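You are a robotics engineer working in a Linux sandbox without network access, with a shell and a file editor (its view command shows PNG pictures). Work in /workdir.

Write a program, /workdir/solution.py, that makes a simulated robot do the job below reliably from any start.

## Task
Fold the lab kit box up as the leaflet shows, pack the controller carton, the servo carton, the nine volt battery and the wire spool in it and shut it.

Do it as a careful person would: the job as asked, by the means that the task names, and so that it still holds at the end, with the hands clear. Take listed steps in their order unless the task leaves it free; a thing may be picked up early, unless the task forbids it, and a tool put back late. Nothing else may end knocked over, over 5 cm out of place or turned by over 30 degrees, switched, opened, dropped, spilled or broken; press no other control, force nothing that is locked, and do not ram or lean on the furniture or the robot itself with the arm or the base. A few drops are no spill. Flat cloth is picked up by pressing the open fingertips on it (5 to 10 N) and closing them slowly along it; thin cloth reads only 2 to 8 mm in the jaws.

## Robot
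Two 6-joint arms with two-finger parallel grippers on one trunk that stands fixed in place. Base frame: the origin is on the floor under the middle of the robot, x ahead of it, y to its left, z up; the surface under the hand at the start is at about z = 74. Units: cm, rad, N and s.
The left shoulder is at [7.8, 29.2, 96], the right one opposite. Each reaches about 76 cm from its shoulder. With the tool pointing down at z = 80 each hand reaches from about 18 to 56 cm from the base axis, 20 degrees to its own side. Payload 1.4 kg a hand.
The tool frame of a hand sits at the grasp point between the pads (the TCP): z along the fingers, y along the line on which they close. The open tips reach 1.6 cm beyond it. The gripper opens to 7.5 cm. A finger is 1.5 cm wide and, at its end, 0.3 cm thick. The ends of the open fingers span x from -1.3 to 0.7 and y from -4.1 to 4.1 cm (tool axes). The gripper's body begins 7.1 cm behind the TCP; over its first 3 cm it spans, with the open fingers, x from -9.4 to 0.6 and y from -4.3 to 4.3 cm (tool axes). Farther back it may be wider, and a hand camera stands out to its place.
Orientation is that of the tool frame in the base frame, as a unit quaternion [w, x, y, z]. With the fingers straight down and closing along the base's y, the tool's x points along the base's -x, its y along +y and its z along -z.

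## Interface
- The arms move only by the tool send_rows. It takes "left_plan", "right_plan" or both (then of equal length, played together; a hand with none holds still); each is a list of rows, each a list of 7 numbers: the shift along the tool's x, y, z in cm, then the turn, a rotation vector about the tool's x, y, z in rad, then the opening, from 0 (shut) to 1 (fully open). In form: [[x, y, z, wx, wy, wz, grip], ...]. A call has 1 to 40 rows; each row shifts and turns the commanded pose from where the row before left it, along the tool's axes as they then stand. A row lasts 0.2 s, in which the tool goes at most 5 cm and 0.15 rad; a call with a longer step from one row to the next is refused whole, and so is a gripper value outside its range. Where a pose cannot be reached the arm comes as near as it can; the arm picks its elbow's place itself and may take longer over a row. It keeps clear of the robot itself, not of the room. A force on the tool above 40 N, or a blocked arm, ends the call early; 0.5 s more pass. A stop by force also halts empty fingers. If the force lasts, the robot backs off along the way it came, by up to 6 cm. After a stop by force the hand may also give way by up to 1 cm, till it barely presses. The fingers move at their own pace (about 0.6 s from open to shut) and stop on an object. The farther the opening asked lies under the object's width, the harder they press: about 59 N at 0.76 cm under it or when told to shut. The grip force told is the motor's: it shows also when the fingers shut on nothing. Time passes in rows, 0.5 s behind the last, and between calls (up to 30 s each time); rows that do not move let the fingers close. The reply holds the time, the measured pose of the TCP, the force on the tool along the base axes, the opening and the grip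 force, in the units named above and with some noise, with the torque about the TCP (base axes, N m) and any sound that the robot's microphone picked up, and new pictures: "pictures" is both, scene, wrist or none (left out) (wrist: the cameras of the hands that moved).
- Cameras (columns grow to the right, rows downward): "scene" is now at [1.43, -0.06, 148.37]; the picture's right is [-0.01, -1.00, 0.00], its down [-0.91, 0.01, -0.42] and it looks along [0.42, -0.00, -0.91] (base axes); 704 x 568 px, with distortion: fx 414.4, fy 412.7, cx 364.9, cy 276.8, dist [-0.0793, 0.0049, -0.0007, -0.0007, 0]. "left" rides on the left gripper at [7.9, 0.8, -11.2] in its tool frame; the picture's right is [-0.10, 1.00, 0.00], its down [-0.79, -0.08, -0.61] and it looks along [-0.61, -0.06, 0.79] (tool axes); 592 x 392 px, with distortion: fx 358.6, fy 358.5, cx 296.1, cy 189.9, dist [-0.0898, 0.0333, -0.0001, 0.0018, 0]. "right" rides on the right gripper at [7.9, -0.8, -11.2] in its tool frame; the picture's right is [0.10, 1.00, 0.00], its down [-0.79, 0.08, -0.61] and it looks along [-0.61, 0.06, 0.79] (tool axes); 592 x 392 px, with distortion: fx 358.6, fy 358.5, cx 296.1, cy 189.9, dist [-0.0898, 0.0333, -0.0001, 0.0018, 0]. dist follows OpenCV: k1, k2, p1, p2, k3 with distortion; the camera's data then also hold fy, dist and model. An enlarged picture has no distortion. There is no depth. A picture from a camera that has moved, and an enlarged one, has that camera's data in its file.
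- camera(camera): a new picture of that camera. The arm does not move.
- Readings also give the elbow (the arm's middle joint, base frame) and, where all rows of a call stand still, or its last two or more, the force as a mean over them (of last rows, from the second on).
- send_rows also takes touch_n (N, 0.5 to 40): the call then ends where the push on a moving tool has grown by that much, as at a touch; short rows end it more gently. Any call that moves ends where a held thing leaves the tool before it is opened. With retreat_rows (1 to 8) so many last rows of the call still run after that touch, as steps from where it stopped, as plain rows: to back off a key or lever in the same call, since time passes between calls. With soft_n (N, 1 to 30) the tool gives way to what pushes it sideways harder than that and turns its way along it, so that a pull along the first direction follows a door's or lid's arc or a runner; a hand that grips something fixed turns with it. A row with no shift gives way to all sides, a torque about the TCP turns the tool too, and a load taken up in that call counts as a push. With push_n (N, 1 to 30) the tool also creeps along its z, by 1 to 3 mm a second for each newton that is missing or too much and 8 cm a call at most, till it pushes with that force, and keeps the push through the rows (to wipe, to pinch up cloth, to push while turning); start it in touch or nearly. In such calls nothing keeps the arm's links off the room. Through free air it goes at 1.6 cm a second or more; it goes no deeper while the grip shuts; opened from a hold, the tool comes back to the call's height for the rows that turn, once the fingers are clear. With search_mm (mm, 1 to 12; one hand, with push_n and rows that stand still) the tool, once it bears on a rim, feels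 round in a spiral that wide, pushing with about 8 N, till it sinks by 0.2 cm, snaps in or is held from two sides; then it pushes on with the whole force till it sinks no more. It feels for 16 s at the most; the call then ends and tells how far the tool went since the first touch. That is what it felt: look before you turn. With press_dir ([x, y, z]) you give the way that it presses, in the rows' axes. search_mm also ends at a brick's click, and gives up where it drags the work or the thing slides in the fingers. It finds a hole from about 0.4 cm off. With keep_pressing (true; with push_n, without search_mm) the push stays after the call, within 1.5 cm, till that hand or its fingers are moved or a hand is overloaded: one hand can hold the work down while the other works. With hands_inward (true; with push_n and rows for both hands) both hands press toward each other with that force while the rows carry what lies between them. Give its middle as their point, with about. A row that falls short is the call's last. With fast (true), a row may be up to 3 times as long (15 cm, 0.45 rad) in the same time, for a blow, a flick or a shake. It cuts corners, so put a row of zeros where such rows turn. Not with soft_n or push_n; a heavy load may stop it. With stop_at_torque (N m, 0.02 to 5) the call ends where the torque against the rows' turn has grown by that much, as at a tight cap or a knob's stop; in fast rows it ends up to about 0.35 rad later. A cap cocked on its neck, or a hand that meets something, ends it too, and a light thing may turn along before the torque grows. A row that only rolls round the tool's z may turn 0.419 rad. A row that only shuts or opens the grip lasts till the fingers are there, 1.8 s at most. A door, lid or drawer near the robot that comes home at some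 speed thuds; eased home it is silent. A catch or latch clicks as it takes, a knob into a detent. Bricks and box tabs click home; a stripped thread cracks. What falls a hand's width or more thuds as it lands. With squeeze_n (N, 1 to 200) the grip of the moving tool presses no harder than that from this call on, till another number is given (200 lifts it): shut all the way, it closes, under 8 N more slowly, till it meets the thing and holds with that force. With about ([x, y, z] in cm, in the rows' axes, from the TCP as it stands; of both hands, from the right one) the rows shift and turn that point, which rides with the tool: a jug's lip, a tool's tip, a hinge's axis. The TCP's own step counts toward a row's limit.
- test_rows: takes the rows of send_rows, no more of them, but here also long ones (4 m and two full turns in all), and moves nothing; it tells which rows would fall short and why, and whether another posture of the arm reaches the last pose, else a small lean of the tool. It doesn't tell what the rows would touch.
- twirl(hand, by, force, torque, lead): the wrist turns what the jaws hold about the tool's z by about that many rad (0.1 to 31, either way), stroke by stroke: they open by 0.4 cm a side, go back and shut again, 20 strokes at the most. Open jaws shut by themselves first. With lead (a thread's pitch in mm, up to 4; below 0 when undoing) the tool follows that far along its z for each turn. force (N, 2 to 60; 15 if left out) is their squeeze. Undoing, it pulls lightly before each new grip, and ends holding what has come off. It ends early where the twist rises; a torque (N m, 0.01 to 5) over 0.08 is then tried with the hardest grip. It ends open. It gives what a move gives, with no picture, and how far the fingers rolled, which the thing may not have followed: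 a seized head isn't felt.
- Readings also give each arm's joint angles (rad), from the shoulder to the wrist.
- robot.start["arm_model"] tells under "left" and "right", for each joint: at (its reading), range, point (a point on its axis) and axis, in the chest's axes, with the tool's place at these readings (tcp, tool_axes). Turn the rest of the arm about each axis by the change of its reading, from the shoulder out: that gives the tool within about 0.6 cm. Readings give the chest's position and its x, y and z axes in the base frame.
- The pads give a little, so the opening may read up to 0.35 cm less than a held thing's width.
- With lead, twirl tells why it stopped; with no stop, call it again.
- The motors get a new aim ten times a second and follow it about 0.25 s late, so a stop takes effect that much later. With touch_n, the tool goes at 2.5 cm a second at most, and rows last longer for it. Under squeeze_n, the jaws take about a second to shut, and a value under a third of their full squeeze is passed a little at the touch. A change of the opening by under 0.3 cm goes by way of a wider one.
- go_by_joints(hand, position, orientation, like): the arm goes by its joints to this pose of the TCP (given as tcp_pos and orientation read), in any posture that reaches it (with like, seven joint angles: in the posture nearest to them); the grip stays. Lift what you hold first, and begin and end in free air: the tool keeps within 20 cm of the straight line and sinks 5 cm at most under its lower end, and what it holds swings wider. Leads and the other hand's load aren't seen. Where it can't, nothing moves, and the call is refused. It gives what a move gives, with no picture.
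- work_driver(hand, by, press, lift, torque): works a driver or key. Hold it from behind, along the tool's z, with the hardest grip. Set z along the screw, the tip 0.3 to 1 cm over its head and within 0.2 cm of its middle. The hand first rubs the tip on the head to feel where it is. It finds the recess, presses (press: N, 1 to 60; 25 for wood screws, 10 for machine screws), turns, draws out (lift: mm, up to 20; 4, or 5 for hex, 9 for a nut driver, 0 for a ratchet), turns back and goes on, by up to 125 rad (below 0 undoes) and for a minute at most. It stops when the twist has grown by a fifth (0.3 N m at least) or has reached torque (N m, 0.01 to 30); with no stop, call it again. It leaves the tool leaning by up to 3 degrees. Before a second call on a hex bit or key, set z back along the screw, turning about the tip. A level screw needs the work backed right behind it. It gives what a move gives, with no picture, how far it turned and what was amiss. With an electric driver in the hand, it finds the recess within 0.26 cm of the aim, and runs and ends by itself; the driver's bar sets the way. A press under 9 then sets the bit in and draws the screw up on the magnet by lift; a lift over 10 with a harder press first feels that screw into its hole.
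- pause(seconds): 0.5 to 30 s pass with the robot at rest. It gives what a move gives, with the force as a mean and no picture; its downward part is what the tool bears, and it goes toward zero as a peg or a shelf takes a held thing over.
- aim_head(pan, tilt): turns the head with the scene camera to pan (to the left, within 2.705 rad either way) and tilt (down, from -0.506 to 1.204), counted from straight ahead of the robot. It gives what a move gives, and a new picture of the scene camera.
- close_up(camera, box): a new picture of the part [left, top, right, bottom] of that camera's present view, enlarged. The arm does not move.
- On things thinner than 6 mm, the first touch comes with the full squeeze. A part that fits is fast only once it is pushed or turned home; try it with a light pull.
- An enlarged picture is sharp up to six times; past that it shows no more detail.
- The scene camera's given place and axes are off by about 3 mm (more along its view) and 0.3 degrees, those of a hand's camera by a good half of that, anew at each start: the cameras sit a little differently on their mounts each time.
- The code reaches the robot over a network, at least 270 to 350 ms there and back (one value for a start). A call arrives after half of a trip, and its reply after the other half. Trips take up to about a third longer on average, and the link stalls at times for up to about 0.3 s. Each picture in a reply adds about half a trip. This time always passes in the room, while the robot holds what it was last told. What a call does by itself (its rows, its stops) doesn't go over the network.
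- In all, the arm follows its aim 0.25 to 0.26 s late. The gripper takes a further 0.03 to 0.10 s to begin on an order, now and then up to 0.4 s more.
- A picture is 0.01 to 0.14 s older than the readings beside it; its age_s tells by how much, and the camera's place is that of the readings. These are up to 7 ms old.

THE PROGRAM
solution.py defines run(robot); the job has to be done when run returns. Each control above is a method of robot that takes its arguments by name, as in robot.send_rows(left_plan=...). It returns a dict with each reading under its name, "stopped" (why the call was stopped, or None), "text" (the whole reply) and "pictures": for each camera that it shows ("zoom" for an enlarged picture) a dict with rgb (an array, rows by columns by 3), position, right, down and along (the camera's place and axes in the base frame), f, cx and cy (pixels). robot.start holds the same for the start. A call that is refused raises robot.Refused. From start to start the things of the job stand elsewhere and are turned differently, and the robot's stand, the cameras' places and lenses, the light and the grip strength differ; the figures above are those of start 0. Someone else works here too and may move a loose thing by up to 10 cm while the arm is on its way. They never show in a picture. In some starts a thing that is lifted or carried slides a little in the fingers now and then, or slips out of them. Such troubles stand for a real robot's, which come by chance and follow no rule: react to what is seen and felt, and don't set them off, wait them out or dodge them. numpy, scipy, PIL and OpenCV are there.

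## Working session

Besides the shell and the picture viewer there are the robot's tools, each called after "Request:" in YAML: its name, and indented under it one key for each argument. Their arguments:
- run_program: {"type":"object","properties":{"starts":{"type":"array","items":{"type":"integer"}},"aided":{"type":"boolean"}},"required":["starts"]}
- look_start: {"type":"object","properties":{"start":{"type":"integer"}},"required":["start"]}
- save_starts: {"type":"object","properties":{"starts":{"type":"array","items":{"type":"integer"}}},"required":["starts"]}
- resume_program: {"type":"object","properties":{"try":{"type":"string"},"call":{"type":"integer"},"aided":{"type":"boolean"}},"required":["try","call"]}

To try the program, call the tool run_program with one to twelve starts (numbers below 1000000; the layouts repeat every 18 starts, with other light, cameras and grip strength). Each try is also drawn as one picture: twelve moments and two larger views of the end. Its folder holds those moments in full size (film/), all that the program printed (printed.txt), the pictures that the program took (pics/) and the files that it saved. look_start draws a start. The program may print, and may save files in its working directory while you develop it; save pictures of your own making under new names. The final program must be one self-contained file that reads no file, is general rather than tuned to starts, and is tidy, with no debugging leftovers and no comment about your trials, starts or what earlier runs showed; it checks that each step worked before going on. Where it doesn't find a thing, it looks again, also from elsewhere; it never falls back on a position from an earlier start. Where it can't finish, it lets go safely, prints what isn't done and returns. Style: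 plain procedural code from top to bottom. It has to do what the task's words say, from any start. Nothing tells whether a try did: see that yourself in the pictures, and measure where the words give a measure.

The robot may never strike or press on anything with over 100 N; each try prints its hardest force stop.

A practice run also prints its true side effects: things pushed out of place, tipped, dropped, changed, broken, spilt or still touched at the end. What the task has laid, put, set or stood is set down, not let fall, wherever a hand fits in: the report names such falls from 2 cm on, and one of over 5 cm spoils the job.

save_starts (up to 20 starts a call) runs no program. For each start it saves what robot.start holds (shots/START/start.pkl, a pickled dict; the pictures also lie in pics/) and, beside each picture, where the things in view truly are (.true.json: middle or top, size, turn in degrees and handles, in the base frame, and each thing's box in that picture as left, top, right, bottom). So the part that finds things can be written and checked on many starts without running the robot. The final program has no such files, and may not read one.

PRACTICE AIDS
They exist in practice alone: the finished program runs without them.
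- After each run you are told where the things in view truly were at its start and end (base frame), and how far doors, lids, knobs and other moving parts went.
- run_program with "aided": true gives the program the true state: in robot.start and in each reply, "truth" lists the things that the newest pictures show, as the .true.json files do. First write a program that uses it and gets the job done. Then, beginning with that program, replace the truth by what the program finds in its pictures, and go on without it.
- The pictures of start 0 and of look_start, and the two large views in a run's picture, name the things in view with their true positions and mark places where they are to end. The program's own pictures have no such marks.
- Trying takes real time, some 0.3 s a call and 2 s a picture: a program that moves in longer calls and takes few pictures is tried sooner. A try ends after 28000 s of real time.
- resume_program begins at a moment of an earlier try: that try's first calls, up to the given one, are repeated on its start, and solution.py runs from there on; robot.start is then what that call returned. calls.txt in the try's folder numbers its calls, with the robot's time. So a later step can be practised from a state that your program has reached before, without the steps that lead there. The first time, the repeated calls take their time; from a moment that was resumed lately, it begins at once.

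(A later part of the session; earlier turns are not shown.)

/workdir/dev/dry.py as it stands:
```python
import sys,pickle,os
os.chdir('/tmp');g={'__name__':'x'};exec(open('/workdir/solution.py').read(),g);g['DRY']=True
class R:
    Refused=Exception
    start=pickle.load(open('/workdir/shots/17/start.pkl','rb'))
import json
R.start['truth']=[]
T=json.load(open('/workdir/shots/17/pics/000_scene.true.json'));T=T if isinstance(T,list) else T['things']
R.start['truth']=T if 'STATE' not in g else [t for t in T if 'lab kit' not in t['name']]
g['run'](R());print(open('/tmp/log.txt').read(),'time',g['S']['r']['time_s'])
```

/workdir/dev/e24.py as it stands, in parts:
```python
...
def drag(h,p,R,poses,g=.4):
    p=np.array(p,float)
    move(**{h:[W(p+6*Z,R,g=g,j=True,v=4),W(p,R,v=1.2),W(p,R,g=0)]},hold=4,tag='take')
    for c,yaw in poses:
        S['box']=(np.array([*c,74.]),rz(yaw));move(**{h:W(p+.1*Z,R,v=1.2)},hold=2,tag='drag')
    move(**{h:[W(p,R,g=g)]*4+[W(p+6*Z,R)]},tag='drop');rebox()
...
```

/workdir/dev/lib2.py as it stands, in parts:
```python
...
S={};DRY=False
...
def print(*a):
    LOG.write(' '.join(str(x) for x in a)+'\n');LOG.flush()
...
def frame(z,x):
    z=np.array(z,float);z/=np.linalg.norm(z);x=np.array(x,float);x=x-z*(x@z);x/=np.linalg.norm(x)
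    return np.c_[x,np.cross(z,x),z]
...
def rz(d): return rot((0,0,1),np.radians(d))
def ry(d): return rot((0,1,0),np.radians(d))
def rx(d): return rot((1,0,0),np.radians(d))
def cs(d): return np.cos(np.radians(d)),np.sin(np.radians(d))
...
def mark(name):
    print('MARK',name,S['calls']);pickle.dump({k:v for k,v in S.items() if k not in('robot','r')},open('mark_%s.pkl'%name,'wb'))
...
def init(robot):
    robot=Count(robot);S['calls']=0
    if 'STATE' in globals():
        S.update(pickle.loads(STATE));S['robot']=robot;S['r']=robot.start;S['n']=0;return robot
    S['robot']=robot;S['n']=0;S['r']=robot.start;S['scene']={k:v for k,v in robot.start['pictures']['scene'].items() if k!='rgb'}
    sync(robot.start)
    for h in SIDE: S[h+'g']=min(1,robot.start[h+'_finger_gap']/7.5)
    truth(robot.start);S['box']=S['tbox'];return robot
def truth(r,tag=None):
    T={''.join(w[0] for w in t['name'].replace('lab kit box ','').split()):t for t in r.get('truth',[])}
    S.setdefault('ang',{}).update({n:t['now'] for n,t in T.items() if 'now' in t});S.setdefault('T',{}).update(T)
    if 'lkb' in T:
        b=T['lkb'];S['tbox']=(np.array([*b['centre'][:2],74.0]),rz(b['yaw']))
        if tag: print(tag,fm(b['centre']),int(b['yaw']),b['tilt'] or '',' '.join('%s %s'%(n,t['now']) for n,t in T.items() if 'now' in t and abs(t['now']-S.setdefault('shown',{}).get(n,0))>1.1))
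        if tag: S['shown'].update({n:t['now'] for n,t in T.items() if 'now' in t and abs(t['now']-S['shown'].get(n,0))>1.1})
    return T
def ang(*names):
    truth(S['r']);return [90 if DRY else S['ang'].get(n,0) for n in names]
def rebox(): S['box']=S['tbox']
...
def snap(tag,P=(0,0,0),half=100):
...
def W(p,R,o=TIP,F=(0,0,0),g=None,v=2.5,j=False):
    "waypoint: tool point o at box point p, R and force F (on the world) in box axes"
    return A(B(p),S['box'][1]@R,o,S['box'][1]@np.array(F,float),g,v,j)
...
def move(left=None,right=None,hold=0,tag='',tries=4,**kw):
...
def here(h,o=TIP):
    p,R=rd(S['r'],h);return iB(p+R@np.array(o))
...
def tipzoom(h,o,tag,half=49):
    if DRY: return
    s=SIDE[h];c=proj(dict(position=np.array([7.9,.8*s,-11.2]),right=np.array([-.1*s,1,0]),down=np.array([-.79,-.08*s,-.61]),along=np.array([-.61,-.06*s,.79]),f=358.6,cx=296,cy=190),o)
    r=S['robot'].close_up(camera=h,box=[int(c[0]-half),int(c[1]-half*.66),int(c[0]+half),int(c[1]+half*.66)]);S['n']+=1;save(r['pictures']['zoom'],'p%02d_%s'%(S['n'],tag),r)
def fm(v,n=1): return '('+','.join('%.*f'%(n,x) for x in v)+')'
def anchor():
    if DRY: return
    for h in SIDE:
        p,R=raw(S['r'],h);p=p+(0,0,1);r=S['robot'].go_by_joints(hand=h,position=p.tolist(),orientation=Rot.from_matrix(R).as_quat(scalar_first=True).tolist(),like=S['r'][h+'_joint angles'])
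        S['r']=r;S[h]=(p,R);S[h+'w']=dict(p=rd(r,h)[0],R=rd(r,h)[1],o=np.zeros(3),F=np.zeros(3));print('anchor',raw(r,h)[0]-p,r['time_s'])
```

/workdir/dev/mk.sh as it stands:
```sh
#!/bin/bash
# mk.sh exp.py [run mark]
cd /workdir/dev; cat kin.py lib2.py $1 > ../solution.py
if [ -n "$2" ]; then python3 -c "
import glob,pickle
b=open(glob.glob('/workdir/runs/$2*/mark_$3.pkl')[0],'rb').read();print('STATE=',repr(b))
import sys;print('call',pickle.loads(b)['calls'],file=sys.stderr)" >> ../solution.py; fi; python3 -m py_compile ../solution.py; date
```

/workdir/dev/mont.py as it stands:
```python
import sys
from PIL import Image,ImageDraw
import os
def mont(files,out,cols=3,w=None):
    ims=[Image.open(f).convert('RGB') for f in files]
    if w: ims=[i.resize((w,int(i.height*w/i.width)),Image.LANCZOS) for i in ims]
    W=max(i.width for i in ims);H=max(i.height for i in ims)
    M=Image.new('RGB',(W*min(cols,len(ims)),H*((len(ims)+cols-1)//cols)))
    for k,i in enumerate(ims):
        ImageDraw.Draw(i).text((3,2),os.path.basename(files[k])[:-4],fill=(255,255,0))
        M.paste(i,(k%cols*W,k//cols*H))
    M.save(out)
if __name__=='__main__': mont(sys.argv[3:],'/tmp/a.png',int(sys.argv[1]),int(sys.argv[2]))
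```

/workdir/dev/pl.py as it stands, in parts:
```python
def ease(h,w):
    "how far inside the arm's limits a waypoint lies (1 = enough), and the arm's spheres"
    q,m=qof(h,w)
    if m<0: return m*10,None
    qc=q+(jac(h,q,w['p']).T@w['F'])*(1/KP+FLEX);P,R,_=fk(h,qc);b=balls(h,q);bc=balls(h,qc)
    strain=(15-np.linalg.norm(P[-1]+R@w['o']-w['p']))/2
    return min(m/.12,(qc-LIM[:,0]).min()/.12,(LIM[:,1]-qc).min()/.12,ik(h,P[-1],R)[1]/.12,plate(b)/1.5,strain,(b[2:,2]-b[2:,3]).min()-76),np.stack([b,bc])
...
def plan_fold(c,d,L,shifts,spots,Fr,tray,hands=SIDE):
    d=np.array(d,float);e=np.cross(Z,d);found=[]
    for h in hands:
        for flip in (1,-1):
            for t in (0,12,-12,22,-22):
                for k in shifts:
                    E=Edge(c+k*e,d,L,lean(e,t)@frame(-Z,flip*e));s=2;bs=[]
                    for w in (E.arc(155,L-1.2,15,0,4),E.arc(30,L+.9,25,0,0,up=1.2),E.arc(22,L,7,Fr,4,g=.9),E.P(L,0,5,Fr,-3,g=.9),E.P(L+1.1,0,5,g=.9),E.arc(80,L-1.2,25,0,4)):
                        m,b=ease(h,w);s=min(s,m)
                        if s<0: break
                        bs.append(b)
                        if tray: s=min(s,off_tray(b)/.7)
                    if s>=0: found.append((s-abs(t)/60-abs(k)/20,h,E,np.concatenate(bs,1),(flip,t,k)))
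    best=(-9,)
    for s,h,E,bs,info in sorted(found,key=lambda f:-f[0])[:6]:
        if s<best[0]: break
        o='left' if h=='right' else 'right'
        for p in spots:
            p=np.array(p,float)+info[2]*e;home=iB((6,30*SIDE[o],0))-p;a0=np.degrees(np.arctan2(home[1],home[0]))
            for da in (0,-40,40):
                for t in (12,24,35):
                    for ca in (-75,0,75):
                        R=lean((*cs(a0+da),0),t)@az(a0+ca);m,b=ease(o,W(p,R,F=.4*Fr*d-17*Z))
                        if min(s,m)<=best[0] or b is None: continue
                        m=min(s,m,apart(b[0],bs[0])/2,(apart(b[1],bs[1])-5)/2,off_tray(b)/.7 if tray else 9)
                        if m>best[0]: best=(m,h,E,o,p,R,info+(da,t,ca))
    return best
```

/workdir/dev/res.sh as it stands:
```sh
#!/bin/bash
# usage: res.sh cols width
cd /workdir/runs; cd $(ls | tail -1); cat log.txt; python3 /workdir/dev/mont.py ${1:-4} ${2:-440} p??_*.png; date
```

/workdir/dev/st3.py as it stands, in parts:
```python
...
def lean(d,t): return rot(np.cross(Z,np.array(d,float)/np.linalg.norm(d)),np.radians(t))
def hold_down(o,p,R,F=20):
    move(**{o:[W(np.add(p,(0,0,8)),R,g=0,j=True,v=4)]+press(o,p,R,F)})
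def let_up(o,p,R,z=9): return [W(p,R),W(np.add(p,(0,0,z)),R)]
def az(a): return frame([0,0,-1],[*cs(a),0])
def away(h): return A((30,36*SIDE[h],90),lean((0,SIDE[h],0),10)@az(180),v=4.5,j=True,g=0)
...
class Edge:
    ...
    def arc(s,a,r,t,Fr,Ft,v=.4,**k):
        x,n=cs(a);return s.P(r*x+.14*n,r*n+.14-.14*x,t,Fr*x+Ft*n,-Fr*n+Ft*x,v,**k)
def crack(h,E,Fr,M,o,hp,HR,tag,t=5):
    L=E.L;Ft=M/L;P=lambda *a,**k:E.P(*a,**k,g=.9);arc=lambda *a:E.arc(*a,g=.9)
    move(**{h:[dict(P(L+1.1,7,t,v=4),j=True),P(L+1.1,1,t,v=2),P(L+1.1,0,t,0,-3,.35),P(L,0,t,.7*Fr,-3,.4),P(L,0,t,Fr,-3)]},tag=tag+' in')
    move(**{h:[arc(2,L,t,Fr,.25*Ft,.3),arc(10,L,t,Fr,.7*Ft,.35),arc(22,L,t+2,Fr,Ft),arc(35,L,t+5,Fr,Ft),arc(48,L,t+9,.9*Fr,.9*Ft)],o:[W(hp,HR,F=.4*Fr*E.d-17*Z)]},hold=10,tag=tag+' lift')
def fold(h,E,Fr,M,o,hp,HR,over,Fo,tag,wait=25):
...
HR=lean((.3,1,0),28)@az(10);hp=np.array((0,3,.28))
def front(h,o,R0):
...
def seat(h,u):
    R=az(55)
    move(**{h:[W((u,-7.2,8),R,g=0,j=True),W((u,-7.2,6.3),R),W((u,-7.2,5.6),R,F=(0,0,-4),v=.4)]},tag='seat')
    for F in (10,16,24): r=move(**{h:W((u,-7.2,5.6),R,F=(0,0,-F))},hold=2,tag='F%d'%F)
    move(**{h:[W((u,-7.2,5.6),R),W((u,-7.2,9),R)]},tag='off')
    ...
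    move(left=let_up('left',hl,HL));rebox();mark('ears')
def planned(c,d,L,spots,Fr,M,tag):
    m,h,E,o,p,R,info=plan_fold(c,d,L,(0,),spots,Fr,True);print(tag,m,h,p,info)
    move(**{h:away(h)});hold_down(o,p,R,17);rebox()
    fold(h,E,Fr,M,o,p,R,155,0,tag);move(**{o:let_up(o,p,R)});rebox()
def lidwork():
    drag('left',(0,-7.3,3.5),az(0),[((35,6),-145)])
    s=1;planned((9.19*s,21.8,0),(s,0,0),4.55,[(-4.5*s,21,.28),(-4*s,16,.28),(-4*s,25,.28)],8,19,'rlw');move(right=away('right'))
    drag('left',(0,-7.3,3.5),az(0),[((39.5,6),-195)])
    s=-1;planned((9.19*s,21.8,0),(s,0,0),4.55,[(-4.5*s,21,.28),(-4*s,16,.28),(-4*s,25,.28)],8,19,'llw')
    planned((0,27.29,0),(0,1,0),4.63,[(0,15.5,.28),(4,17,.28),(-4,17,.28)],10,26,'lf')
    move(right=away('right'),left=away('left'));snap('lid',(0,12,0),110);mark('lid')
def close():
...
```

View /workdir/start0/pics/000_scene.png

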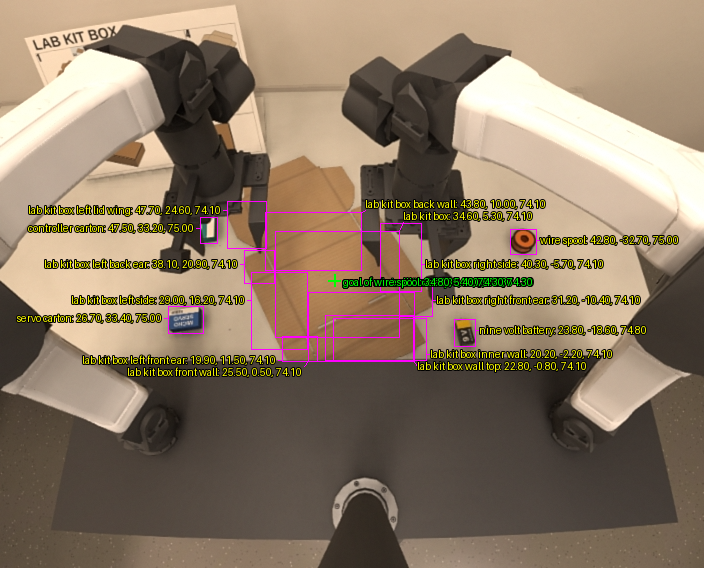

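```bash
cd /workdir/dev && sed -i 's/for F in (10,16,24): r=/for F in (10,15): r=/; s/,8,19,/,14,19,/g; s/,10,26,/,16,26,/; s/o:\[W(hp,HR,F=.4\*Fr\*E.d-17\*Z)\]/o:[W(hp,HR,F=.4*Fr*E.d-22*Z)]/; s/hold_down(o,p,R,17);rebox()/hold_down(o,p,R,22);rebox()/' st3.py && sed -i 's/F=.4\*Fr\*d-17\*Z/F=.4*Fr*d-22*Z/' pl.py && cat st3.py pl.py - > e25.py <<'E'
def run(robot):
    robot=init(robot);truth(robot.start);rebox()
    if DRY: hold_down('right',hp,HR,20);front('left','right',az(0));move(right=let_up('right',hp,HR)+[away('right')])
    anchor();seat('left',0)
    lidwork();close()
E
./mk.sh e25.py && python3 dry.py; ./mk.sh e25.py 040 front
```

```text
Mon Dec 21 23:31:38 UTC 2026
UNREACH right  0 7 [ 0.65  0.84  0.92  1.51  1.42 -0.17] 0.025819005478023183
UNREACH right  1 1 [ 0.68  1.44  0.24  1.79  1.2  -1.21] -1.051953114908761
UNREACH right  2 1 [ 0.68  1.52  0.24  1.71  1.2  -1.21] -1.0110557753456744
UNREACH right  3 1 [ 0.68  1.53  0.24  1.69  1.2  -1.21] -1.0073147856999658
STRAIN right  3 (-10.2,-9.4,-7.3)
UNREACH left front in 0 13 [0.68 0.2  2.15 0.75 1.63 2.1 ] -0.04391780382757382
UNREACH left front in 1 1 [0.89 0.27 2.26 0.56 1.64 2.55] -0.4851398516721255
UNREACH left front in 2 1 [0.89 0.4  2.31 0.38 1.64 2.55] -0.4851398516721255
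UNREACH left front in 3 1 [0.88 0.43 2.31 0.35 1.65 2.53] -0.47448330724557897
UNREACH left front in 4 1 [0.86 0.44 2.29 0.35 1.65 2.52] -0.4536354826589801
NEAR front in -2.1 (4)
CLEAR front in plate 3.5 (2) apart 0.9 (0) low 3.8
UNREACH left front lift 0 1 [0.86 0.43 2.29 0.36 1.65 2.52] -0.4536087857237203
UNREACH right front lift 0 1 [ 0.68  1.54  0.24  1.69  1.2  -1.21] -1.0073147856999658
STRAIN right front lift 0 (-11.4,-9.8,-7.2)
UNREACH left front lift 1 1 [0.85 0.42 2.28 0.38 1.65 2.52] -0.45278057344338807
UNREACH right front lift 1 1 [ 0.68  1.54  0.24  1.7   1.2  -1.21] -1.0073147856999658
UNREACH left front lift 2 1 [0.85 0.37 2.27 0.44 1.65 2.51] -0.4494723170935675
UNREACH right front lift 2 1 [ 0.68  1.54  0.24  1.7   1.2  -1.21] -1.0073147856999658
UNREACH left front lift 3 1 [0.85 0.3  2.25 0.51 1.69 2.51] -0.44741330543130076
UNREACH right front lift 3 1 [ 0.68  1.54  0.24  1.7   1.2  -1.21] -1.0073147856999658
UNREACH left front lift 4 1 [0.85 0.24 2.22 0.57 1.73 2.5 ] -0.4369254455712519
UNREACH right front lift 4 1 [ 0.68  1.54  0.24  1.7   1.2  -1.21] -1.0073147856999658
NEAR front lift -3.8 (0)
CLEAR front lift plate 4.6 (0) apart -0.9 (4) low 3.2
UNREACH left out 0 1 [0.85 0.2  2.22 0.57 1.77 2.5 ] -0.43949740642045265
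UNREACH right out 0 1 [ 0.68  1.54  0.24  1.7   1.2  -1.21] -1.0073147856999658
STRAIN right out 0 (-11.1,-9.3,-6.2)
UNREACH left out 1 1 [0.93 0.19 2.31 0.5  1.81 2.58] -0.5152746908117698
UNREACH right out 1 1 [ 0.68  1.54  0.24  1.69  1.2  -1.21] -1.0073147856999658
UNREACH left out 2 1 [1.05 0.11 2.37 0.5  1.91 2.68] -0.615987890208904
UNREACH right out 2 1 [ 0.68  1.54  0.24  1.69  1.2  -1.21] -1.0073147856999658
UNREACH left out 3 1 [1.14 0.07 2.4  0.52 1.98 2.76] -0.7024308322337167
UNREACH right out 3 1 [ 0.68  1.54  0.24  1.69  1.2  -1.21] -1.0073147856999658
UNREACH left out 4 1 [1.33 0.15 2.49 0.42 2.09 2.97] -0.9069860091535573
UNREACH right out 4 1 [ 0.68  1.54  0.24  1.69  1.2  -1.21] -1.0073147856999658
NEAR out -1.1 (0)
CLEAR out plate -4.2 (4) apart -0.3 (0) low 3.2
UNREACH left 80 0 1 [1.45 0.48 2.54 0.09 2.36 3.09] -1.030100279224682
UNREACH left 80 1 1 [ 1.3   0.43  2.56 -0.03  2.34  2.89] -0.8307836212806272
UNREACH left 80 2 1 [1.24 0.3  2.56 0.04 2.33 2.81] -0.7481261696615253
UNREACH left 80 3 1 [1.15 0.22 2.53 0.09 2.28 2.7 ] -0.6412944030046384
UNREACH left 80 4 1 [0.99 0.18 2.43 0.21 2.1  2.56] -0.4989287945747116
NEAR 80 -1.2 (4)
CLEAR 80 plate -4.2 (0) apart 1.3 (4) low 3.3
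UNREACH left open 0 1 [0.93 0.21 2.4  0.18 2.08 2.49] -0.433931272164386
UNREACH left open 1 1 [0.94 0.21 2.41 0.17 2.09 2.5 ] -0.44417184335734694
UNREACH left open 2 1 [0.95 0.21 2.42 0.17 2.09 2.52] -0.45457012126924967
UNREACH left open 3 1 [0.96 0.22 2.42 0.16 2.09 2.53] -0.46512747624583817
UNREACH left open 4 1 [0.97 0.22 2.43 0.16 2.1  2.54] -0.47584517902990564
UNREACH left open 5 1 [0.98 0.22 2.44 0.15 2.1  2.55] -0.48672439189948014
UNREACH left open 6 1 [0.99 0.23 2.45 0.14 2.1  2.56] -0.4977661594954621
UNREACH left open 7 1 [1.   0.23 2.45 0.14 2.11 2.57] -0.5089713993587139
UNREACH left open 8 1 [1.01 0.24 2.46 0.13 2.11 2.58] -0.5203408922010571
NEAR open -1.1 (0)
CLEAR open plate 4.4 (8) apart 1.4 (0) low 8.6
UNREACH left r90 0 1 [0.99 0.23 2.45 0.14 2.1  2.57] -0.506483463766449
UNREACH left r90 1 1 [0.95 0.21 2.42 0.17 2.09 2.51] -0.4535354121978421
UNREACH left r90 2 1 [0.92 0.22 2.4  0.16 2.08 2.49] -0.42450369039959357
UNREACH left r90 3 1 [0.85 0.29 2.36 0.12 2.04 2.41] -0.3540247972951085
UNREACH left r90 4 1 [0.79 0.35 2.29 0.18 1.94 2.38] -0.32052685784292523
NEAR r90 -1.6 (2)
CLEAR r90 plate 4.9 (0) apart 0.2 (3) low 7.4
UNREACH left r130 0 1 [0.74 0.4  2.21 0.26 1.86 2.36] -0.298100989181036
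UNREACH left r130 1 1 [0.71 0.44 2.14 0.34 1.79 2.34] -0.2818575593552972
UNREACH left r130 2 1 [0.68 0.48 2.08 0.43 1.72 2.32] -0.26383002451705195
UNREACH left r130 3 1 [0.65 0.53 2.01 0.51 1.66 2.3 ] -0.2440910051841314
NEAR r130 -1.7 (3)
CLEAR r130 plate 11.8 (0) apart -1.6 (3) low 6.0
UNREACH left r160 0 1 [0.61 0.6  1.9  0.64 1.57 2.27] -0.21117123781881242
UNREACH left r160 1 1 [0.62 0.61 1.91 0.62 1.57 2.28] -0.2165686988547364
UNREACH left r160 2 1 [0.62 0.61 1.93 0.6  1.57 2.28] -0.22260678364874442
NEAR r160 -1.5 (0)
CLEAR r160 plate 14.1 (2) apart -2.5 (1) low 4.9
UNREACH left pinch 0 1 [0.63 0.6  1.94 0.59 1.57 2.29] -0.22911282696296986
UNREACH left pinch 1 1 [0.64 0.6  1.96 0.58 1.57 2.3 ] -0.23589263127359983
UNREACH left pinch 2 1 [0.63 0.59 1.95 0.6  1.57 2.29] -0.2311856515320403
NEAR pinch -2.7 (2)
CLEAR pinch plate 13.3 (1) apart -1.8 (0) low 4.5
MARK pinch 0
UNREACH left free 0 1 [0.63 0.59 1.95 0.6  1.57 2.29] -0.2311856515320403
UNREACH left free 1 1 [0.63 0.59 1.95 0.6  1.57 2.29] -0.23211374194496726
UNREACH left free 2 1 [0.63 0.59 1.95 0.6  1.57 2.29] -0.23211374194496726
UNREACH left free 3 1 [0.63 0.59 1.95 0.6  1.57 2.29] -0.23211374194496726
UNREACH left free 4 1 [0.63 0.55 1.93 0.66 1.57 2.29] -0.23211374194496726
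NEAR free -5.7 (4)
CLEAR free plate 13.6 (1) apart -4.4 (4) low 5.0
UNREACH right  0 1 [ 0.68  1.53  0.24  1.69  1.2  -1.21] -1.0073147856999658
UNREACH right  1 1 [ 0.68  1.5   0.24  1.73  1.2  -1.21] -1.0189479614098478
UNREACH right  2 1 [ 0.62  1.3   0.35  1.79  1.21 -1.15] -0.2554604605932078
NEAR  -5.7 (0)
CLEAR  plate 12.5 (0) apart -4.4 (0) low 3.2
UNREACH left seat 0 1 [0.64 0.45 1.87 0.83 1.57 2.16] -0.1049205530818238
UNREACH left seat 1 1 [ 0.74  0.44  1.95  0.75  1.57 -2.92] -0.8628070014439095
UNREACH left seat 2 1 [ 0.74  0.45  1.96  0.73  1.57 -2.92] -0.8628070014439095
UNREACH left F10 0 1 [ 0.74  0.46  1.96  0.72  1.57 -2.92] -0.8628070014439095
UNREACH left F15 0 1 [ 0.74  0.46  1.96  0.73  1.57 -2.92] -0.8628070014439095
UNREACH left off 0 1 [ 0.74  0.46  1.96  0.73  1.57 -2.92] -0.8628070014439095
UNREACH left off 1 1 [ 0.74  0.42  1.94  0.78  1.57 -2.92] -0.8628070014439095
UNREACH left take 0 1 [ 0.74  0.39  1.9   0.85  1.57 -2.8 ] -0.7356194761530306
UNREACH left take 1 1 [0.63 0.44 1.86 0.84 1.57 2.29] -0.23188153548212265
UNREACH left take 2 1 [0.63 0.54 1.93 0.67 1.57 2.29] -0.23188153548212265
UNREACH left drag 0 1 [0.61 0.53 1.95 0.66 1.57 2.16] -0.0955357017094518
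rlw 0.4668941349529714 right [-4.   16.    0.28] (-1, 12, 0, -40, 24, 0)
STRAIN right rlw lift 0 (10.5,4.3,5.1)
llw 0.2260575377762551 right [ 4.5  21.    0.28] (1, -22, 0, 0, 24, -75)
STRAIN left  3 (-7.1,11.0,-8.6)
STRAIN right llw in 4 (-12.2,1.5,-0.6)
STRAIN right llw lift 0 (-11.5,1.8,-0.1)
lf 1.5158052655425962 right [ 0.   15.5   0.28] (-1, 0, 0, 0, 24, 75)
STRAIN left  3 (-6.9,10.5,-8.5)
MARK lid 0
NEAR tuck 5.9 (1)
NEAR 170 6.2 (0)
MARK shut 0
 time 267.0999999999999
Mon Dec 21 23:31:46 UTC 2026call 140
```

```bash
cd /workdir/dev && python3 - <<'E'
s=open('st3.py').read()
s=s[:s.index('def planned')]
s+='''HL=lean((0,-1,0),30)@az(0);hl=np.array((0,-.8,.28))
def onlid(b,l,p): return (0,7.65,.14)+rx(b)@((0,5.32,0)+rx(l)@np.subtract(p,(0,12.97,0)))
def prelift():
    E=Edge((0,7.65,0),(0,1,0),24.27,az(0));L=E.L;P=lambda *a,**k:E.P(*a,**k,g=.9);arc=lambda *a:E.arc(*a,g=.9)
    move(right=[dict(P(L+1.1,7,5,v=4),j=True),P(L+1.1,1,5,v=2),P(L+1.1,0,5,0,-3,.35),P(L,0,5,4.5,-3,.4),P(L,0,5,6,-3)],tag='lid in')
    move(right=[arc(1,L,5,6,.3,.3),arc(6,L,5,6,.6,.4),arc(14,L,7,6,1,.7),arc(26,L-.1,10,5,1.3,.8),arc(38,L-.2,14,4.5,1.2,.8),arc(52,L-.2,20,4,1,.8)],hold=20,tag='lid lift')
    move(right=[arc(40,L,20,2,.5,1.5),arc(28,L,20,0,0,1.5),arc(26,L+2,20,0,0,1)],tag='lid out')
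def wing(s,flip,a0,a1,wait):
    b,l=ang('bw','l') if not DRY else (25,0);tag='lr'[s>0]+'lw'
    def P(a,g,back=0,v=1,r=2.9):
        d=rx(b+l)@(s*cs(a)[0],0,cs(a)[1]);return W(onlid(b,l,(9.19*s,22.8+back,0))+r*d,frame(rx(b+l)@(0,-1,0),flip*d),g=g,v=v)
    a2=min(88,a1-25)
    move(right=[dict(P(a0,.6,6,4,3.4),j=True),P(a0,.6,v=1.5,r=3.4),P(a0,.3),P(a0,.3),P(a0,0)],hold=3,tag=tag+' in')
    move(right=[P(a,0) for a in np.linspace(a0,a1,int((a1-a0)/14)+2)[1:]],hold=wait,tag=tag)
    move(right=[P(a,0) for a in np.linspace(a1,a2,6)[1:]]+[P(a2,.35)]*3+[P(a2,.35,6,2)],tag=tag+' rel')
def flap():
    b,l=ang('bw','l') if not DRY else (25,0)
    def P(k,a,g,back=0,v=1.2,F=0):
        d=rx(k*(b+l)+a)@(0,1,0);return W(onlid(k*b,k*l,(2.5,27.29,0))+(1.3+back)*d,frame(-d,(1,0,0)),g=g,v=v,F=(0,0,-F))
    move(right=[dict(P(1,5,.7,5,4),j=True),P(1,5,.7),P(1,5,.3),P(1,5,.3),P(1,5,0)],hold=3,tag='lf in')
    move(right=[P(k,a,0) for k,a in ((1,20),(1,35),(.9,50),(.8,65),(.7,80),(.55,95),(.4,110),(.25,122),(.1,132))],hold=20,tag='lf')
    move(right=[P(k,a,0) for k,a in ((.25,115),(.45,98),(.7,80))]+[P(.7,80,.4)]*3+[P(.7,80,.4,6,2)],tag='lf rel')
def lidwork():
    hold_down('left',hl,HL,16);prelift();snap('lifted',(0,15,3),90)
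    if ang('bw')[0]<10: raise SystemExit
    for s in (1,-1):
        wing(s,s,0,105,10);wing(s,-s,max(64,0 if DRY else ang('lr'[s>0]+'lw')[0]),157,25)
    snap('wings',(0,15,3),90);flap();snap('flap',(0,15,3),90);mark('lid')
def close():
    p=hl;R0=az(0);V=(0,1,0)
    move(right=[W((0,33,13),lean(V,10)@R0,g=0,v=3),W((0,31,2),lean(V,45)@R0,v=3)],tag='around')
    def U(a,r,t,F,z=.14,v=1.2,b=0):
        x,n=cs(a);X,N=cs(a+b);return W((3*(z>1),7.65+r*x+.4*n,z+r*n-.4*x),lean(V,t)@R0,F=(0,-F*N,F*X),v=v)
    move(right=[U(6,19,50,0),U(22,17.5,50,1),U(45,17.5,45,1.5),U(65,18,40,1.5),U(88,18.3,35,1.5)],tag='up');snap('up',(0,3,5),90)
    move(right=[U(100,13,35,2,5.46),U(114,12.8,35,2,5.46)],hold=5,tag='114')
    move(left=[W(p,HL),W(p+13*(-HL[:,2]),HL),W((0,-11,10),lean((0,-1,0),55)@R0)],tag='off');snap('off',(0,3,5),90)
    move(right=[U(130,12,30,1.5,5.46),U(145,10.5,30,1.5,5.46),U(158,9,30,1.5,5.46)],tag='158');snap('158',(0,0,5),70)
    T=lean((0,-1,0),55)@R0
    move(left=[W((-2,-9,8.2),T),W((-2,-5.8,8.2),T,F=(0,1,0),v=.6)],tag='tuck')
    move(right=U(170,9,30,2,5.46,.4),left=W((-2,-6.3,6.4),T,F=(0,1,0)),tag='170');snap('170',(0,0,5),70)
    move(left=[W((-2,-10,7.5),T),away('left')]);move(right=[U(179,10.5,25,4,5.46,.4)],tag='179');move(right=[U(180,12,20,10,5.46,.4)],hold=3,tag='180');snap('180',(0,0,5),70)
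    move(right=[U(180,12,20,0,5.46),W((0,-3,14),lean(V,20)@R0),away('right')]);snap('shut',(0,0,5),70);mark('shut')
'''
open('st4.py','w').write(s)
E
cat st4.py - > e26.py <<'E'
def run(robot):
    robot=init(robot);truth(robot.start);rebox()
    anchor();seat('left',0)
    lidwork();close()
E
./mk.sh e26.py 040 front; python3 dry.py | awk '!s[$1 $2 $3 $4]++' | head -30
```

```text
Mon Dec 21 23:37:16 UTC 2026
CLEAR rlw in plate -1.7 (1) apart 25.3 (2) low 6.5
CLEAR rlw plate -0.5 (0) apart 23.5 (7) low 4.2
UNREACH right rlw in 0 22 [-0.38  0.3   2.4   1.12  0.57 -2.15] -0.08951631350911882
UNREACH right rlw 0 1 [-0.09  0.16  2.59  0.59  0.45 -2.12] -0.06155379337935907
UNREACH right rlw rel 8 2 [-0.24  0.25  2.38  0.98  0.49 -2.12] -0.06211848395410824
UNREACH right llw in 0 1 [-0.3   0.36  2.19  1.16  0.53 -2.12] -0.05991064933653556
MARK lid 140
NEAR tuck 6.1 (1)
NEAR 170 6.3 (0)
MARK shut 140
 time 156.39999999999998call 140
```

```bash
cd /workdir/dev && sed -i 's/wing(s,s,0,105,10);wing(s,-s,max(64,/wing(s,s,0,108,10);wing(s,-s,max(74,/' st4.py && cat st4.py - > e26.py <<'E'
def run(robot):
    robot=init(robot);truth(robot.start);rebox()
    anchor();seat('left',0);drag('left',(0,-7.3,3.5),az(0),[((40,6),-180)])
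    lidwork();close()
E
./mk.sh e26.py 040 front; python3 dry.py | awk '!s[$1 $2 $3 $4]++' | head -30
```

```text
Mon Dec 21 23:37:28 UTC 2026
CLEAR rlw in plate -0.3 (1) apart 25.3 (2) low 6.5
UNREACH right rlw in 0 25 [-0.19  0.22  2.36  0.94  0.47 -2.14] -0.08306352793292371
UNREACH right llw in 0 11 [-0.15  1.34  0.56  1.55  0.46 -0.58] -0.01519531250161954
MARK lid 140
NEAR tuck 6.1 (1)
NEAR 170 6.3 (0)
MARK shut 140
 time 163.9call 140
```

```bash
cd /workdir/dev && cat kin.py lib2.py st4.py pl.py - > /tmp/s2.py <<'E'
import sys,builtins
DRY=True;S['r']={'time_s':0}
worst={}
def move(left=None,right=None,hold=0,tag='',**kw):
    for h,v in (('left',left),('right',right)):
        if v is None: continue
        for w in (v if isinstance(v,list) else [v]):
            m,b=ease(h,w);k=S['stage']+h[0];worst[k]=min(worst.get(k,9),m)
def mark(n): pass
out=[]
for yaw in range(-180,-241,-10):
  for x in range(34,53,3):
    for y in range(-6,16,3):
        S['box']=(np.array([x,y,74.]),rz(yaw));worst.clear()
        S['stage']='h';hold_down('left',hl,HL,16)
        S['stage']='p';prelift()
        S['stage']='r';wing(1,-1,0,157,1)
        S['stage']='l';wing(-1,-1,0,157,1)
        S['stage']='f';flap()
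        S['stage']='c';close()
        out.append((min(v for k,v in worst.items() if k[0]!='c'),x,y,yaw,dict(worst)))
for o in sorted(out,key=lambda o:-o[0])[:14]: builtins.print('%.2f'%o[0],o[1:4],' '.join('%s %.1f'%kv for kv in o[4].items()))
E
cd /tmp && time python3 s2.py
```

```text
-1.89 (49, 9, -200) hl -1.1 pr 1.8 rr -1.4 lr 1.5 fr -1.9 cr -5.8 cl -8.5
-2.00 (37, 12, -210) hl 1.0 pr -0.1 rr -2.0 lr 0.1 fr -1.6 cr -2.0 cl -3.6
-2.00 (40, 12, -210) hl 1.0 pr -0.0 rr -2.0 lr 1.0 fr -0.7 cr -2.0 cl -4.7
-2.00 (43, 6, -220) hl 0.3 pr -0.1 rr -2.0 lr -0.1 fr -2.0 cr -0.9 cl -10.5
-2.14 (43, 15, -190) hl 1.0 pr 1.8 rr -1.0 lr 1.2 fr -2.1 cr -6.1 cl -0.4
-2.50 (37, 15, -210) hl 1.0 pr -0.1 rr -2.5 lr 0.7 fr -1.9 cr -2.0 cl -4.2
-2.50 (40, 15, -210) hl 1.0 pr -0.0 rr -2.5 lr 1.5 fr -1.0 cr -2.8 cl -5.0
-2.50 (43, 15, -210) hl 1.0 pr 1.1 rr -2.5 lr 2.2 fr -1.6 cr -4.4 cl -7.5
-2.50 (34, 15, -210) hl 1.0 pr -0.4 rr -2.5 lr -0.4 fr -2.2 cr -1.6 cl -2.0
-2.50 (34, 15, -220) hl 1.0 pr -1.8 rr -2.5 lr -2.0 fr -2.1 cr -5.7 cl -5.3
-2.50 (37, 15, -220) hl 1.0 pr -1.1 rr -2.5 lr -1.1 fr -2.4 cr -2.5 cl -5.2
-2.50 (40, 15, -220) hl 1.0 pr -0.1 rr -2.5 lr 0.5 fr -2.3 cr -2.0 cl -7.7
-2.50 (43, 9, -220) hl 0.7 pr -0.1 rr -2.5 lr 0.3 fr -2.2 cr -2.0 cl -10.3
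-2.50 (43, 12, -220) hl 0.8 pr -0.1 rr -2.5 lr 0.8 fr -2.2 cr -2.0 cl -10.3
real	0m54.618s
user	0m54.258s
sys	0m0.103s
```

```bash
cd /workdir/dev && cat kin.py lib2.py st4.py pl.py - > /tmp/s2.py <<'E'
import sys,builtins
def wp(s,flip,a,b,back=0,tilt=0):
    d=rx(b)@(s*cs(a)[0],0,cs(a)[1]);R=frame(rx(b)@(0,-1,0),flip*d)@ry(tilt);return W(onlid(b,0,(9.19*s,22.8,0))+2.9*d-back*R[:,2],R)
for x,y,yaw in ((37,4,-180),(39,6,-180),(39,6,-195),(38,10,-195),(38,10,-205)):
  S['box']=(np.array([x,y,74.]),rz(yaw));builtins.print(x,y,yaw)
  for b in (25,38,50):
    line=''
    for s in (1,-1):
      for flip in (1,-1):
        ok=[a for a in range(0,161,10) if min(ease('right',wp(s,flip,a,b,k))[0] for k in (0,5*(a<100)))>.4]
        line+='  s%d f%d %s'%(s,flip,(ok[0],ok[-1],len(ok)) if ok else None)
    builtins.print('   b',b,line)
E
cd /tmp && python3 s2.py
```

```text
37 4 -180
   b 25   s1 f1 (20, 140, 13)  s1 f-1 (100, 160, 7)  s-1 f1 (50, 160, 12)  s-1 f-1 (0, 110, 12)
   b 38   s1 f1 (0, 110, 12)  s1 f-1 (70, 160, 10)  s-1 f1 (70, 160, 10)  s-1 f-1 (0, 120, 13)
   b 50   s1 f1 (0, 100, 11)  s1 f-1 (50, 160, 12)  s-1 f1 (80, 160, 9)  s-1 f-1 (0, 130, 14)
39 6 -180
   b 25   s1 f1 (10, 120, 12)  s1 f-1 (90, 160, 8)  s-1 f1 (60, 160, 11)  s-1 f-1 (0, 110, 12)
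   b 38   s1 f1 (0, 110, 12)  s1 f-1 (60, 160, 11)  s-1 f1 (70, 160, 10)  s-1 f-1 (0, 120, 13)
   b 50   s1 f1 (0, 90, 10)  s1 f-1 (40, 160, 13)  s-1 f1 (80, 160, 9)  s-1 f-1 (0, 130, 14)
39 6 -195
   b 25   s1 f1 None  s1 f-1 None  s-1 f1 (90, 160, 8)  s-1 f-1 (0, 140, 15)
   b 38   s1 f1 (0, 70, 8)  s1 f-1 (40, 160, 13)  s-1 f1 (90, 160, 8)  s-1 f-1 (0, 150, 16)
   b 50   s1 f1 (0, 60, 7)  s1 f-1 (0, 160, 17)  s-1 f1 (100, 160, 7)  s-1 f-1 (0, 150, 16)
38 10 -195
   b 25   s1 f1 None  s1 f-1 None  s-1 f1 (100, 160, 7)  s-1 f-1 (0, 160, 17)
   b 38   s1 f1 (0, 50, 6)  s1 f-1 (30, 160, 11)  s-1 f1 (100, 160, 7)  s-1 f-1 (0, 160, 17)
   b 50   s1 f1 (0, 50, 6)  s1 f-1 (0, 160, 17)  s-1 f1 (110, 160, 6)  s-1 f-1 (0, 160, 17)
38 10 -205
   b 25   s1 f1 None  s1 f-1 None  s-1 f1 (120, 160, 5)  s-1 f-1 (0, 160, 17)
   b 38   s1 f1 None  s1 f-1 (30, 160, 6)  s-1 f1 (120, 160, 5)  s-1 f-1 (0, 160, 17)
   b 50   s1 f1 (0, 160, 5)  s1 f-1 (0, 160, 17)  s-1 f1 (120, 160, 5)  s-1 f-1 (0, 160, 17)
```

```bash
cd /workdir/dev && python3 - <<'E'
s=open('st4.py').read()
s=s.replace("arc(52,L-.2,20,4,1,.8)],hold=20","arc(52,L-.2,20,3.5,1,1),arc(62,L-.2,25,2.5,1,1),arc(72,L-.2,30,1.5,1,1)],hold=25")
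s=s.replace("[arc(40,L,20,2,.5,1.5),arc(28,L,20,0,0,1.5),arc(26,L+2,20,0,0,1)]","[arc(56,L,25,1,.5,1.5),arc(40,L,25,0,0,1.5),arc(37,L+2.5,25,0,0,1)]")
s=s.replace("(25,0)","(38,0)").replace("wing(s,s,0,108,10);wing(s,-s,max(74,","wing(s,s,0,105,10);wing(s,-s,max(72,").replace("P(a0,.6,6,4,3.4)","P(a0,.6,5.5,4,3.2)").replace("r=3.4","r=3.2").replace("P(a2,.35,6,2)","P(a2,.35,5.5,2)")
open('st4.py','w').write(s)
E
cat st4.py - > e26.py <<'E'
def run(robot):
    robot=init(robot);truth(robot.start);rebox()
    anchor();seat('left',0)
    lidwork();close()
E
./mk.sh e26.py 040 front; python3 dry.py | awk '!s[$1 $2 $3 $4]++' | head -30
```

```text
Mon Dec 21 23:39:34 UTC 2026
MARK lid 140
NEAR tuck 6.1 (1)
NEAR 170 6.3 (0)
MARK shut 140
 time 158.99999999999997call 140
```

Request:
resume_program:
  try: "040_start17"
  call: 140
  aided: true

```text
start 17: the program ran to its end; ended at 499 s after 12 calls; force stops 0; side effects: kit box is still touched; picture: runs/043_start17/film.png
truly, at the start (base frame, cm): lab kit box middle [42.3, 5.2, 74.1], turned -85.0 degrees; controller carton middle [34.1, 37.4, 75.0], turned 147.0 degrees; lab kit box inside top [42.5, 5.3, 74.3], turned -85.0 degrees; servo carton middle [45.9, 29.2, 75.0], turned 92.0 degrees; nine volt battery middle [34.3, -15.4, 74.8], turned 24.0 degrees; wire spool middle [43.7, -24.8, 75.0], turned -83.0 degrees; lab kit box right front ear middle [33.2, -7.9, 74.1], turned to -0.0 degrees (shut 90.0, open 0.0); lab kit box right side middle [43.4, -7.0, 74.1], turned to 0.0 degrees (shut 90.0, open 0.0); lab kit box front wall middle [32.0, 4.3, 74.1], turned to -0.0 degrees (shut 90.0, open 0.0); lab kit box wall top middle [29.0, 4.0, 74.1], turned to -0.0 degrees (shut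 90.0, open 0.0); lab kit box inner wall middle [26.1, 3.8, 74.1], turned to -0.0 degrees (shut 90.0, open 0.0); lab kit box right back ear middle [53.6, -6.1, 74.1], turned to 0.0 degrees (shut 90.0, open 0.0); lab kit box left front ear middle [31.0, 16.6, 74.1], turned to -0.0 degrees (shut 90.0, open 0.0); lab kit box back wall middle [52.6, 6.2, 74.1], turned to -0.0 degrees (shut 90.0, open 0.0); lab kit box left side middle [41.2, 17.5, 74.1], turned to 0.0 degrees (shut 90.0, open 0.0); lab kit box right lid wing middle [63.7, -4.1, 74.1], turned to 0.0 degrees (shut 90.0, open 0.0)
truly, at the end (base frame, cm): lab kit box middle [37.1, 3.9, 74.1], turned -180.0 degrees; controller carton middle [34.1, 37.4, 75.0], turned 147.0 degrees; lab kit box inside top [37.1, 3.7, 74.3], turned -180.0 degrees; servo carton middle [45.9, 29.2, 75.0], turned 92.0 degrees; nine volt battery middle [28.0, -43.2, 74.8], turned 0.0 degrees; wire spool middle [38.3, -43.1, 75.0], turned -179.0 degrees; lab kit box inner wall middle [37.1, 10.9, 76.9], turned to 90.8 degrees (shut 90.0, open 0.0); lab kit box front wall middle [37.1, 11.6, 76.8], turned to 89.5 degrees (shut 90.0, open 0.0); lab kit box wall top middle [37.1, 11.3, 79.5], turned to 88.5 degrees (shut 90.0, open 0.0); lab kit box left front ear middle [43.8, 11.3, 76.8], turned to 89.6 degrees (shut 90.0, open 0.0); lab kit box right side middle [27.5, 3.9, 76.8], turned to 90.2 degrees (shut 90.0, open 0.0); lab kit box left side middle [46.8, 3.9, 76.8], turned to 90.3 degrees (shut 90.0, open 0.0); lab kit box right back ear middle [30.4, -3.9, 76.8], turned to 80.3 degrees (shut 90.0, open 0.0); lab kit box left back ear middle [43.9, -3.9, 76.8], turned to 80.8 degrees (shut 90.0, open 0.0); lab kit box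 back wall middle [37.1, -6.4, 74.2], turned to 0.6 degrees (shut 90.0, open 0.0); lab kit box lid flap middle [37.2, -25.6, 74.2], turned to 0.8 degrees (shut 90.0, open 0.0)
truly, parts that move: lab kit box right front ear turns from 90 (shut) to 0 (open) degrees: -0 at the start, -0 to 89.6 on the way, 89.6 at the end; lab kit box right side turns from 90 (shut) to 0 (open) degrees: 0 at the start, 0 to 90.2 on the way, 90.2 at the end; lab kit box front wall turns from 90 (shut) to 0 (open) degrees: -0 at the start, -0 to 89.6 on the way, 89.5 at the end; lab kit box wall top turns from 90 (shut) to 0 (open) degrees: -0 at the start, -0 to 88.5 on the way, 88.5 at the end; lab kit box inner wall turns from 90 (shut) to 0 (open) degrees: -0 at the start, -0 to 102.2 on the way, 90.8 at the end; lab kit box right back ear turns from 90 (shut) to 0 (open) degrees: 0 at the start, 0 to 80.4 on the way, 80.3 at the end; lab kit box left front ear turns from 90 (shut) to 0 (open) degrees: -0 at the start, -0 to 89.6 on the way, 89.6 at the end; lab kit box back wall turns from 90 (shut) to 0 (open) degrees: -0 at the start, -0 to 0.6 on the way, 0.6 at the end
```

```bash
cd /workdir/dev && ./res.sh 4 440 | tail -42
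```

```text
anchor [-0.26 -0.07 -0.5 ] 460.2
anchor [-0.14  0.17 -0.34] 461.2
   >> seat heard: click, click
seat l (0.0,-7.4,5.5) e(0.0,-0.2,-0.1) F(1,-2,6) g0.0 | (37.1,3.9,74.1) -180  wt 80.8 iw 98.3
F10 l (0.1,-7.4,5.5) e(0.1,-0.2,-0.1) F(-2,-0,14) g0.0 | (37.1,3.9,74.1) -180  
F15 l (0.1,-7.5,5.3) e(0.1,-0.3,-0.3) F(-1,-0,17) g0.0 | (37.1,3.9,74.1) -180  wt 88.4 iw 90.8
off l (0.0,-7.2,9.0) e(0.0,0.0,-0.0) F(0,-1,-3) g0.0 | (37.1,3.9,74.1) -180  
lid in r (-0.0,31.4,-0.1) e(-0.0,-0.5,-0.1) F(3,8,4) g6.8 | (37.1,3.9,74.1) -180  
lid lift r (-0.1,14.6,22.7) e(-0.1,-0.6,-0.3) F(3,1,-2) g6.7 | (37.1,3.9,74.1) -180  
lid out r (0.0,29.1,16.2) e(0.0,-0.0,0.1) F(4,-0,-1) g6.7 | (37.1,3.9,74.1) -180  
  [1 lifted] t=498 (37.1,3.9,74.1) -180  
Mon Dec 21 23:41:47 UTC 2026
```

View /tmp/a.png

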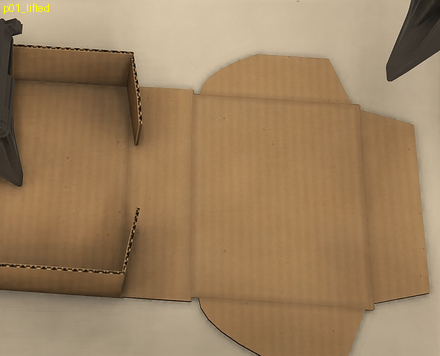

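```bash
cd /workdir/runs && ls 043_start17 043_start17/film; grep -h ' in [lr] ' 0{39,40,41}*/log.txt | cut -c1-150 | head -40; tail -8 043_start17/calls.txt | cut -c1-200; grep -n "def trial" -A14 ../dev/e22.py | cut -c1-220
```

```text
043_start17:
calls.txt
film
film.png
log.txt
p01_lifted.pkl
p01_lifted.png
pics
printed.txt
solution.py

043_start17/film:
00_459s.png
01_459s.png
02_459s.png
03_489s.png
04_489s.png
05_489s.png
06_489s.png
07_489s.png
08_489s.png
09_499s.png
10_499s.png
11_499s.png
front in l (-0.1,-18.5,-0.1) e(-0.1,0.3,-0.1) F(5,-8,2) g6.8 | (37.1,4.1,74.1) -180  
rlw in r (13.5,21.9,-0.0) e(-0.3,0.1,-0.0) F(14,-0,3) g6.8 | (36.9,12.7,74.2) -155  iw 100.3 wt 78.7
rlw in r (12.7,22.8,-0.0) e(-1.0,1.0,-0.0) F(9,0,5) g6.8 | (35.2,4.5,74.2) -144  
llw in r (-12.9,23.4,-0.2) e(0.8,1.6,-0.2) F(-12,0,1) g6.8 | (40.0,5.1,74.2) 165  
lf in r (0.8,31.5,-0.1) e(0.8,-0.5,-0.1) F(2,9,4) g6.9 | (40.5,4.5,74.2) 163  
145 468.5 s send_rows
146 470.5 s send_rows
147 475.5 s send_rows
148 479.4 s send_rows
149 488.3 s send_rows
150 494.8 s send_rows
151 498.3 s send_rows
152 498.6 s close_up
93:def trial(h,t,Fr,Fd,steps=False,g=.45):
94-    E=Edge((0,-7.65,0),(0,-1,0),11.15,az(0));L=E.L;P,arc=E.P,E.arc;Ft=2.5;o=P(L,0,t)['o']
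95-    move(**{h:[P(L-.8,2.5,t,v=2),P(L-.8,1,t,v=2),P(L-.8,.28,t,0,-3,.4),P(L-.8,1.2,t),P(L+1.1,1,t,v=2)]});A0=ang('fw','wt','iw')
96-    r=move(**{h:[P(L+1.1,0,t,0,-Fd,.35),P(L,0,t,.7*Fr,-Fd,.4),P(L,0,t,Fr,-Fd)]});a=here(h,o)
97-    if steps:
98-        tipzoom(h,o,'in',30)
99-        for z,F in((0,0),(.15,.3),(.4,.6)): move(**{h:P(L,z,t,Fr,F,.3)});tipzoom(h,o,'z%s'%z,30);print('   ',fm(here(h,o),2),ang('fw','wt','iw'))
100-    move(**{h:[arc(2,L,t,Fr,.25*Ft,.3),arc(8,L,t,Fr,.6*Ft,.35)]});b=here(h,o);A_=ang('fw','wt','iw')
101-    print(t,Fr,Fd,A0,fm(a,2),fm(b),'lift %.1f'%(np.radians(A_)@(11.15,5.8,5.15)),A_)
102-    move(**{h:[P(L+1.2,2,t,v=1.)]});rebox()
103-def run(robot):
104-    robot=init(robot);truth(robot.start);rebox()
105-    move(left=away('left'),right=W(hp+9*Z,HR,g=0,j=True));hold_down('right',hp,HR,20);rebox()
106-    move(left=W((0,-20,6),az(0),j=True,g=.45))
107-    for i in range(3): trial('left',14,6.5,2.5)
```

```bash
cd /workdir/dev && cat st4.py - > e27.py <<'E'
def trial(h,t,Fr,Fd,steps=False,g=.9,R0=az(0),side=0):
    E=Edge((0,7.65,0),(0,1,0),24.27,ry(side)@R0);L=E.L;Ft=1
    def P(*a,**k):
        w=E.P(*a,**k,g=g)
        if g==0: w['o'][1]=-.25*np.sign(R0[:,1]@E.d)
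        return w
    o=P(L,0,t)['o']
    move(**{h:[P(L+1.1,2,t,v=2),P(L+1.1,1,t,v=2)]})
    r=move(**{h:[P(L+1.1,0,t,0,-Fd,.35),P(L,0,t,.7*Fr,-Fd,.4),P(L,0,t,Fr,-Fd)]});a=here(h,o)
    if steps: tipzoom(h,o,'in',30)
    for z,F in((0,0),(.15,.1),(.4,.3))[0 if steps else 2:]:
        move(**{h:P(L,z,t,Fr,F,.3)})
        if steps: tipzoom(h,o,'z%s'%z,30);print('   ',fm(here(h,o),2),ang('bw','l','lf'))
    move(**{h:P(L-.1,2,t,Fr,.6,.35)});b=here(h,o);r=S['robot'].camera(camera='scene');truth(r);A_=[S['ang'].get(n,0) for n in('bw','l','lf')]
    print(t,Fr,Fd,g,side,fm(a,2),fm(b),'lift %.1f'%(np.radians(A_)@(24.3,19,4.6)),A_)
    move(**{h:[P(L+1.2,3,t,v=1.)]});rebox()
def run(robot):
    robot=init(robot);truth(robot.start);rebox()
    anchor();seat('left',0);hold_down('left',hl,HL,16)
    move(right=W((0,33,6),az(0),j=True,g=.9))
    trial('right',5,6,3,True)
    for t,g in((2,.45),(8,.9),(5,.45),(12,.9),(5,0),(10,0),(0,0)): trial('right',t,6,3,g=g)
    trial('right',5,10,3);trial('right',5,6,3,side=5);trial('right',5,6,3,side=-5)
E
./mk.sh e27.py 040 front
```

```text
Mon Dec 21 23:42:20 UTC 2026call 140
```

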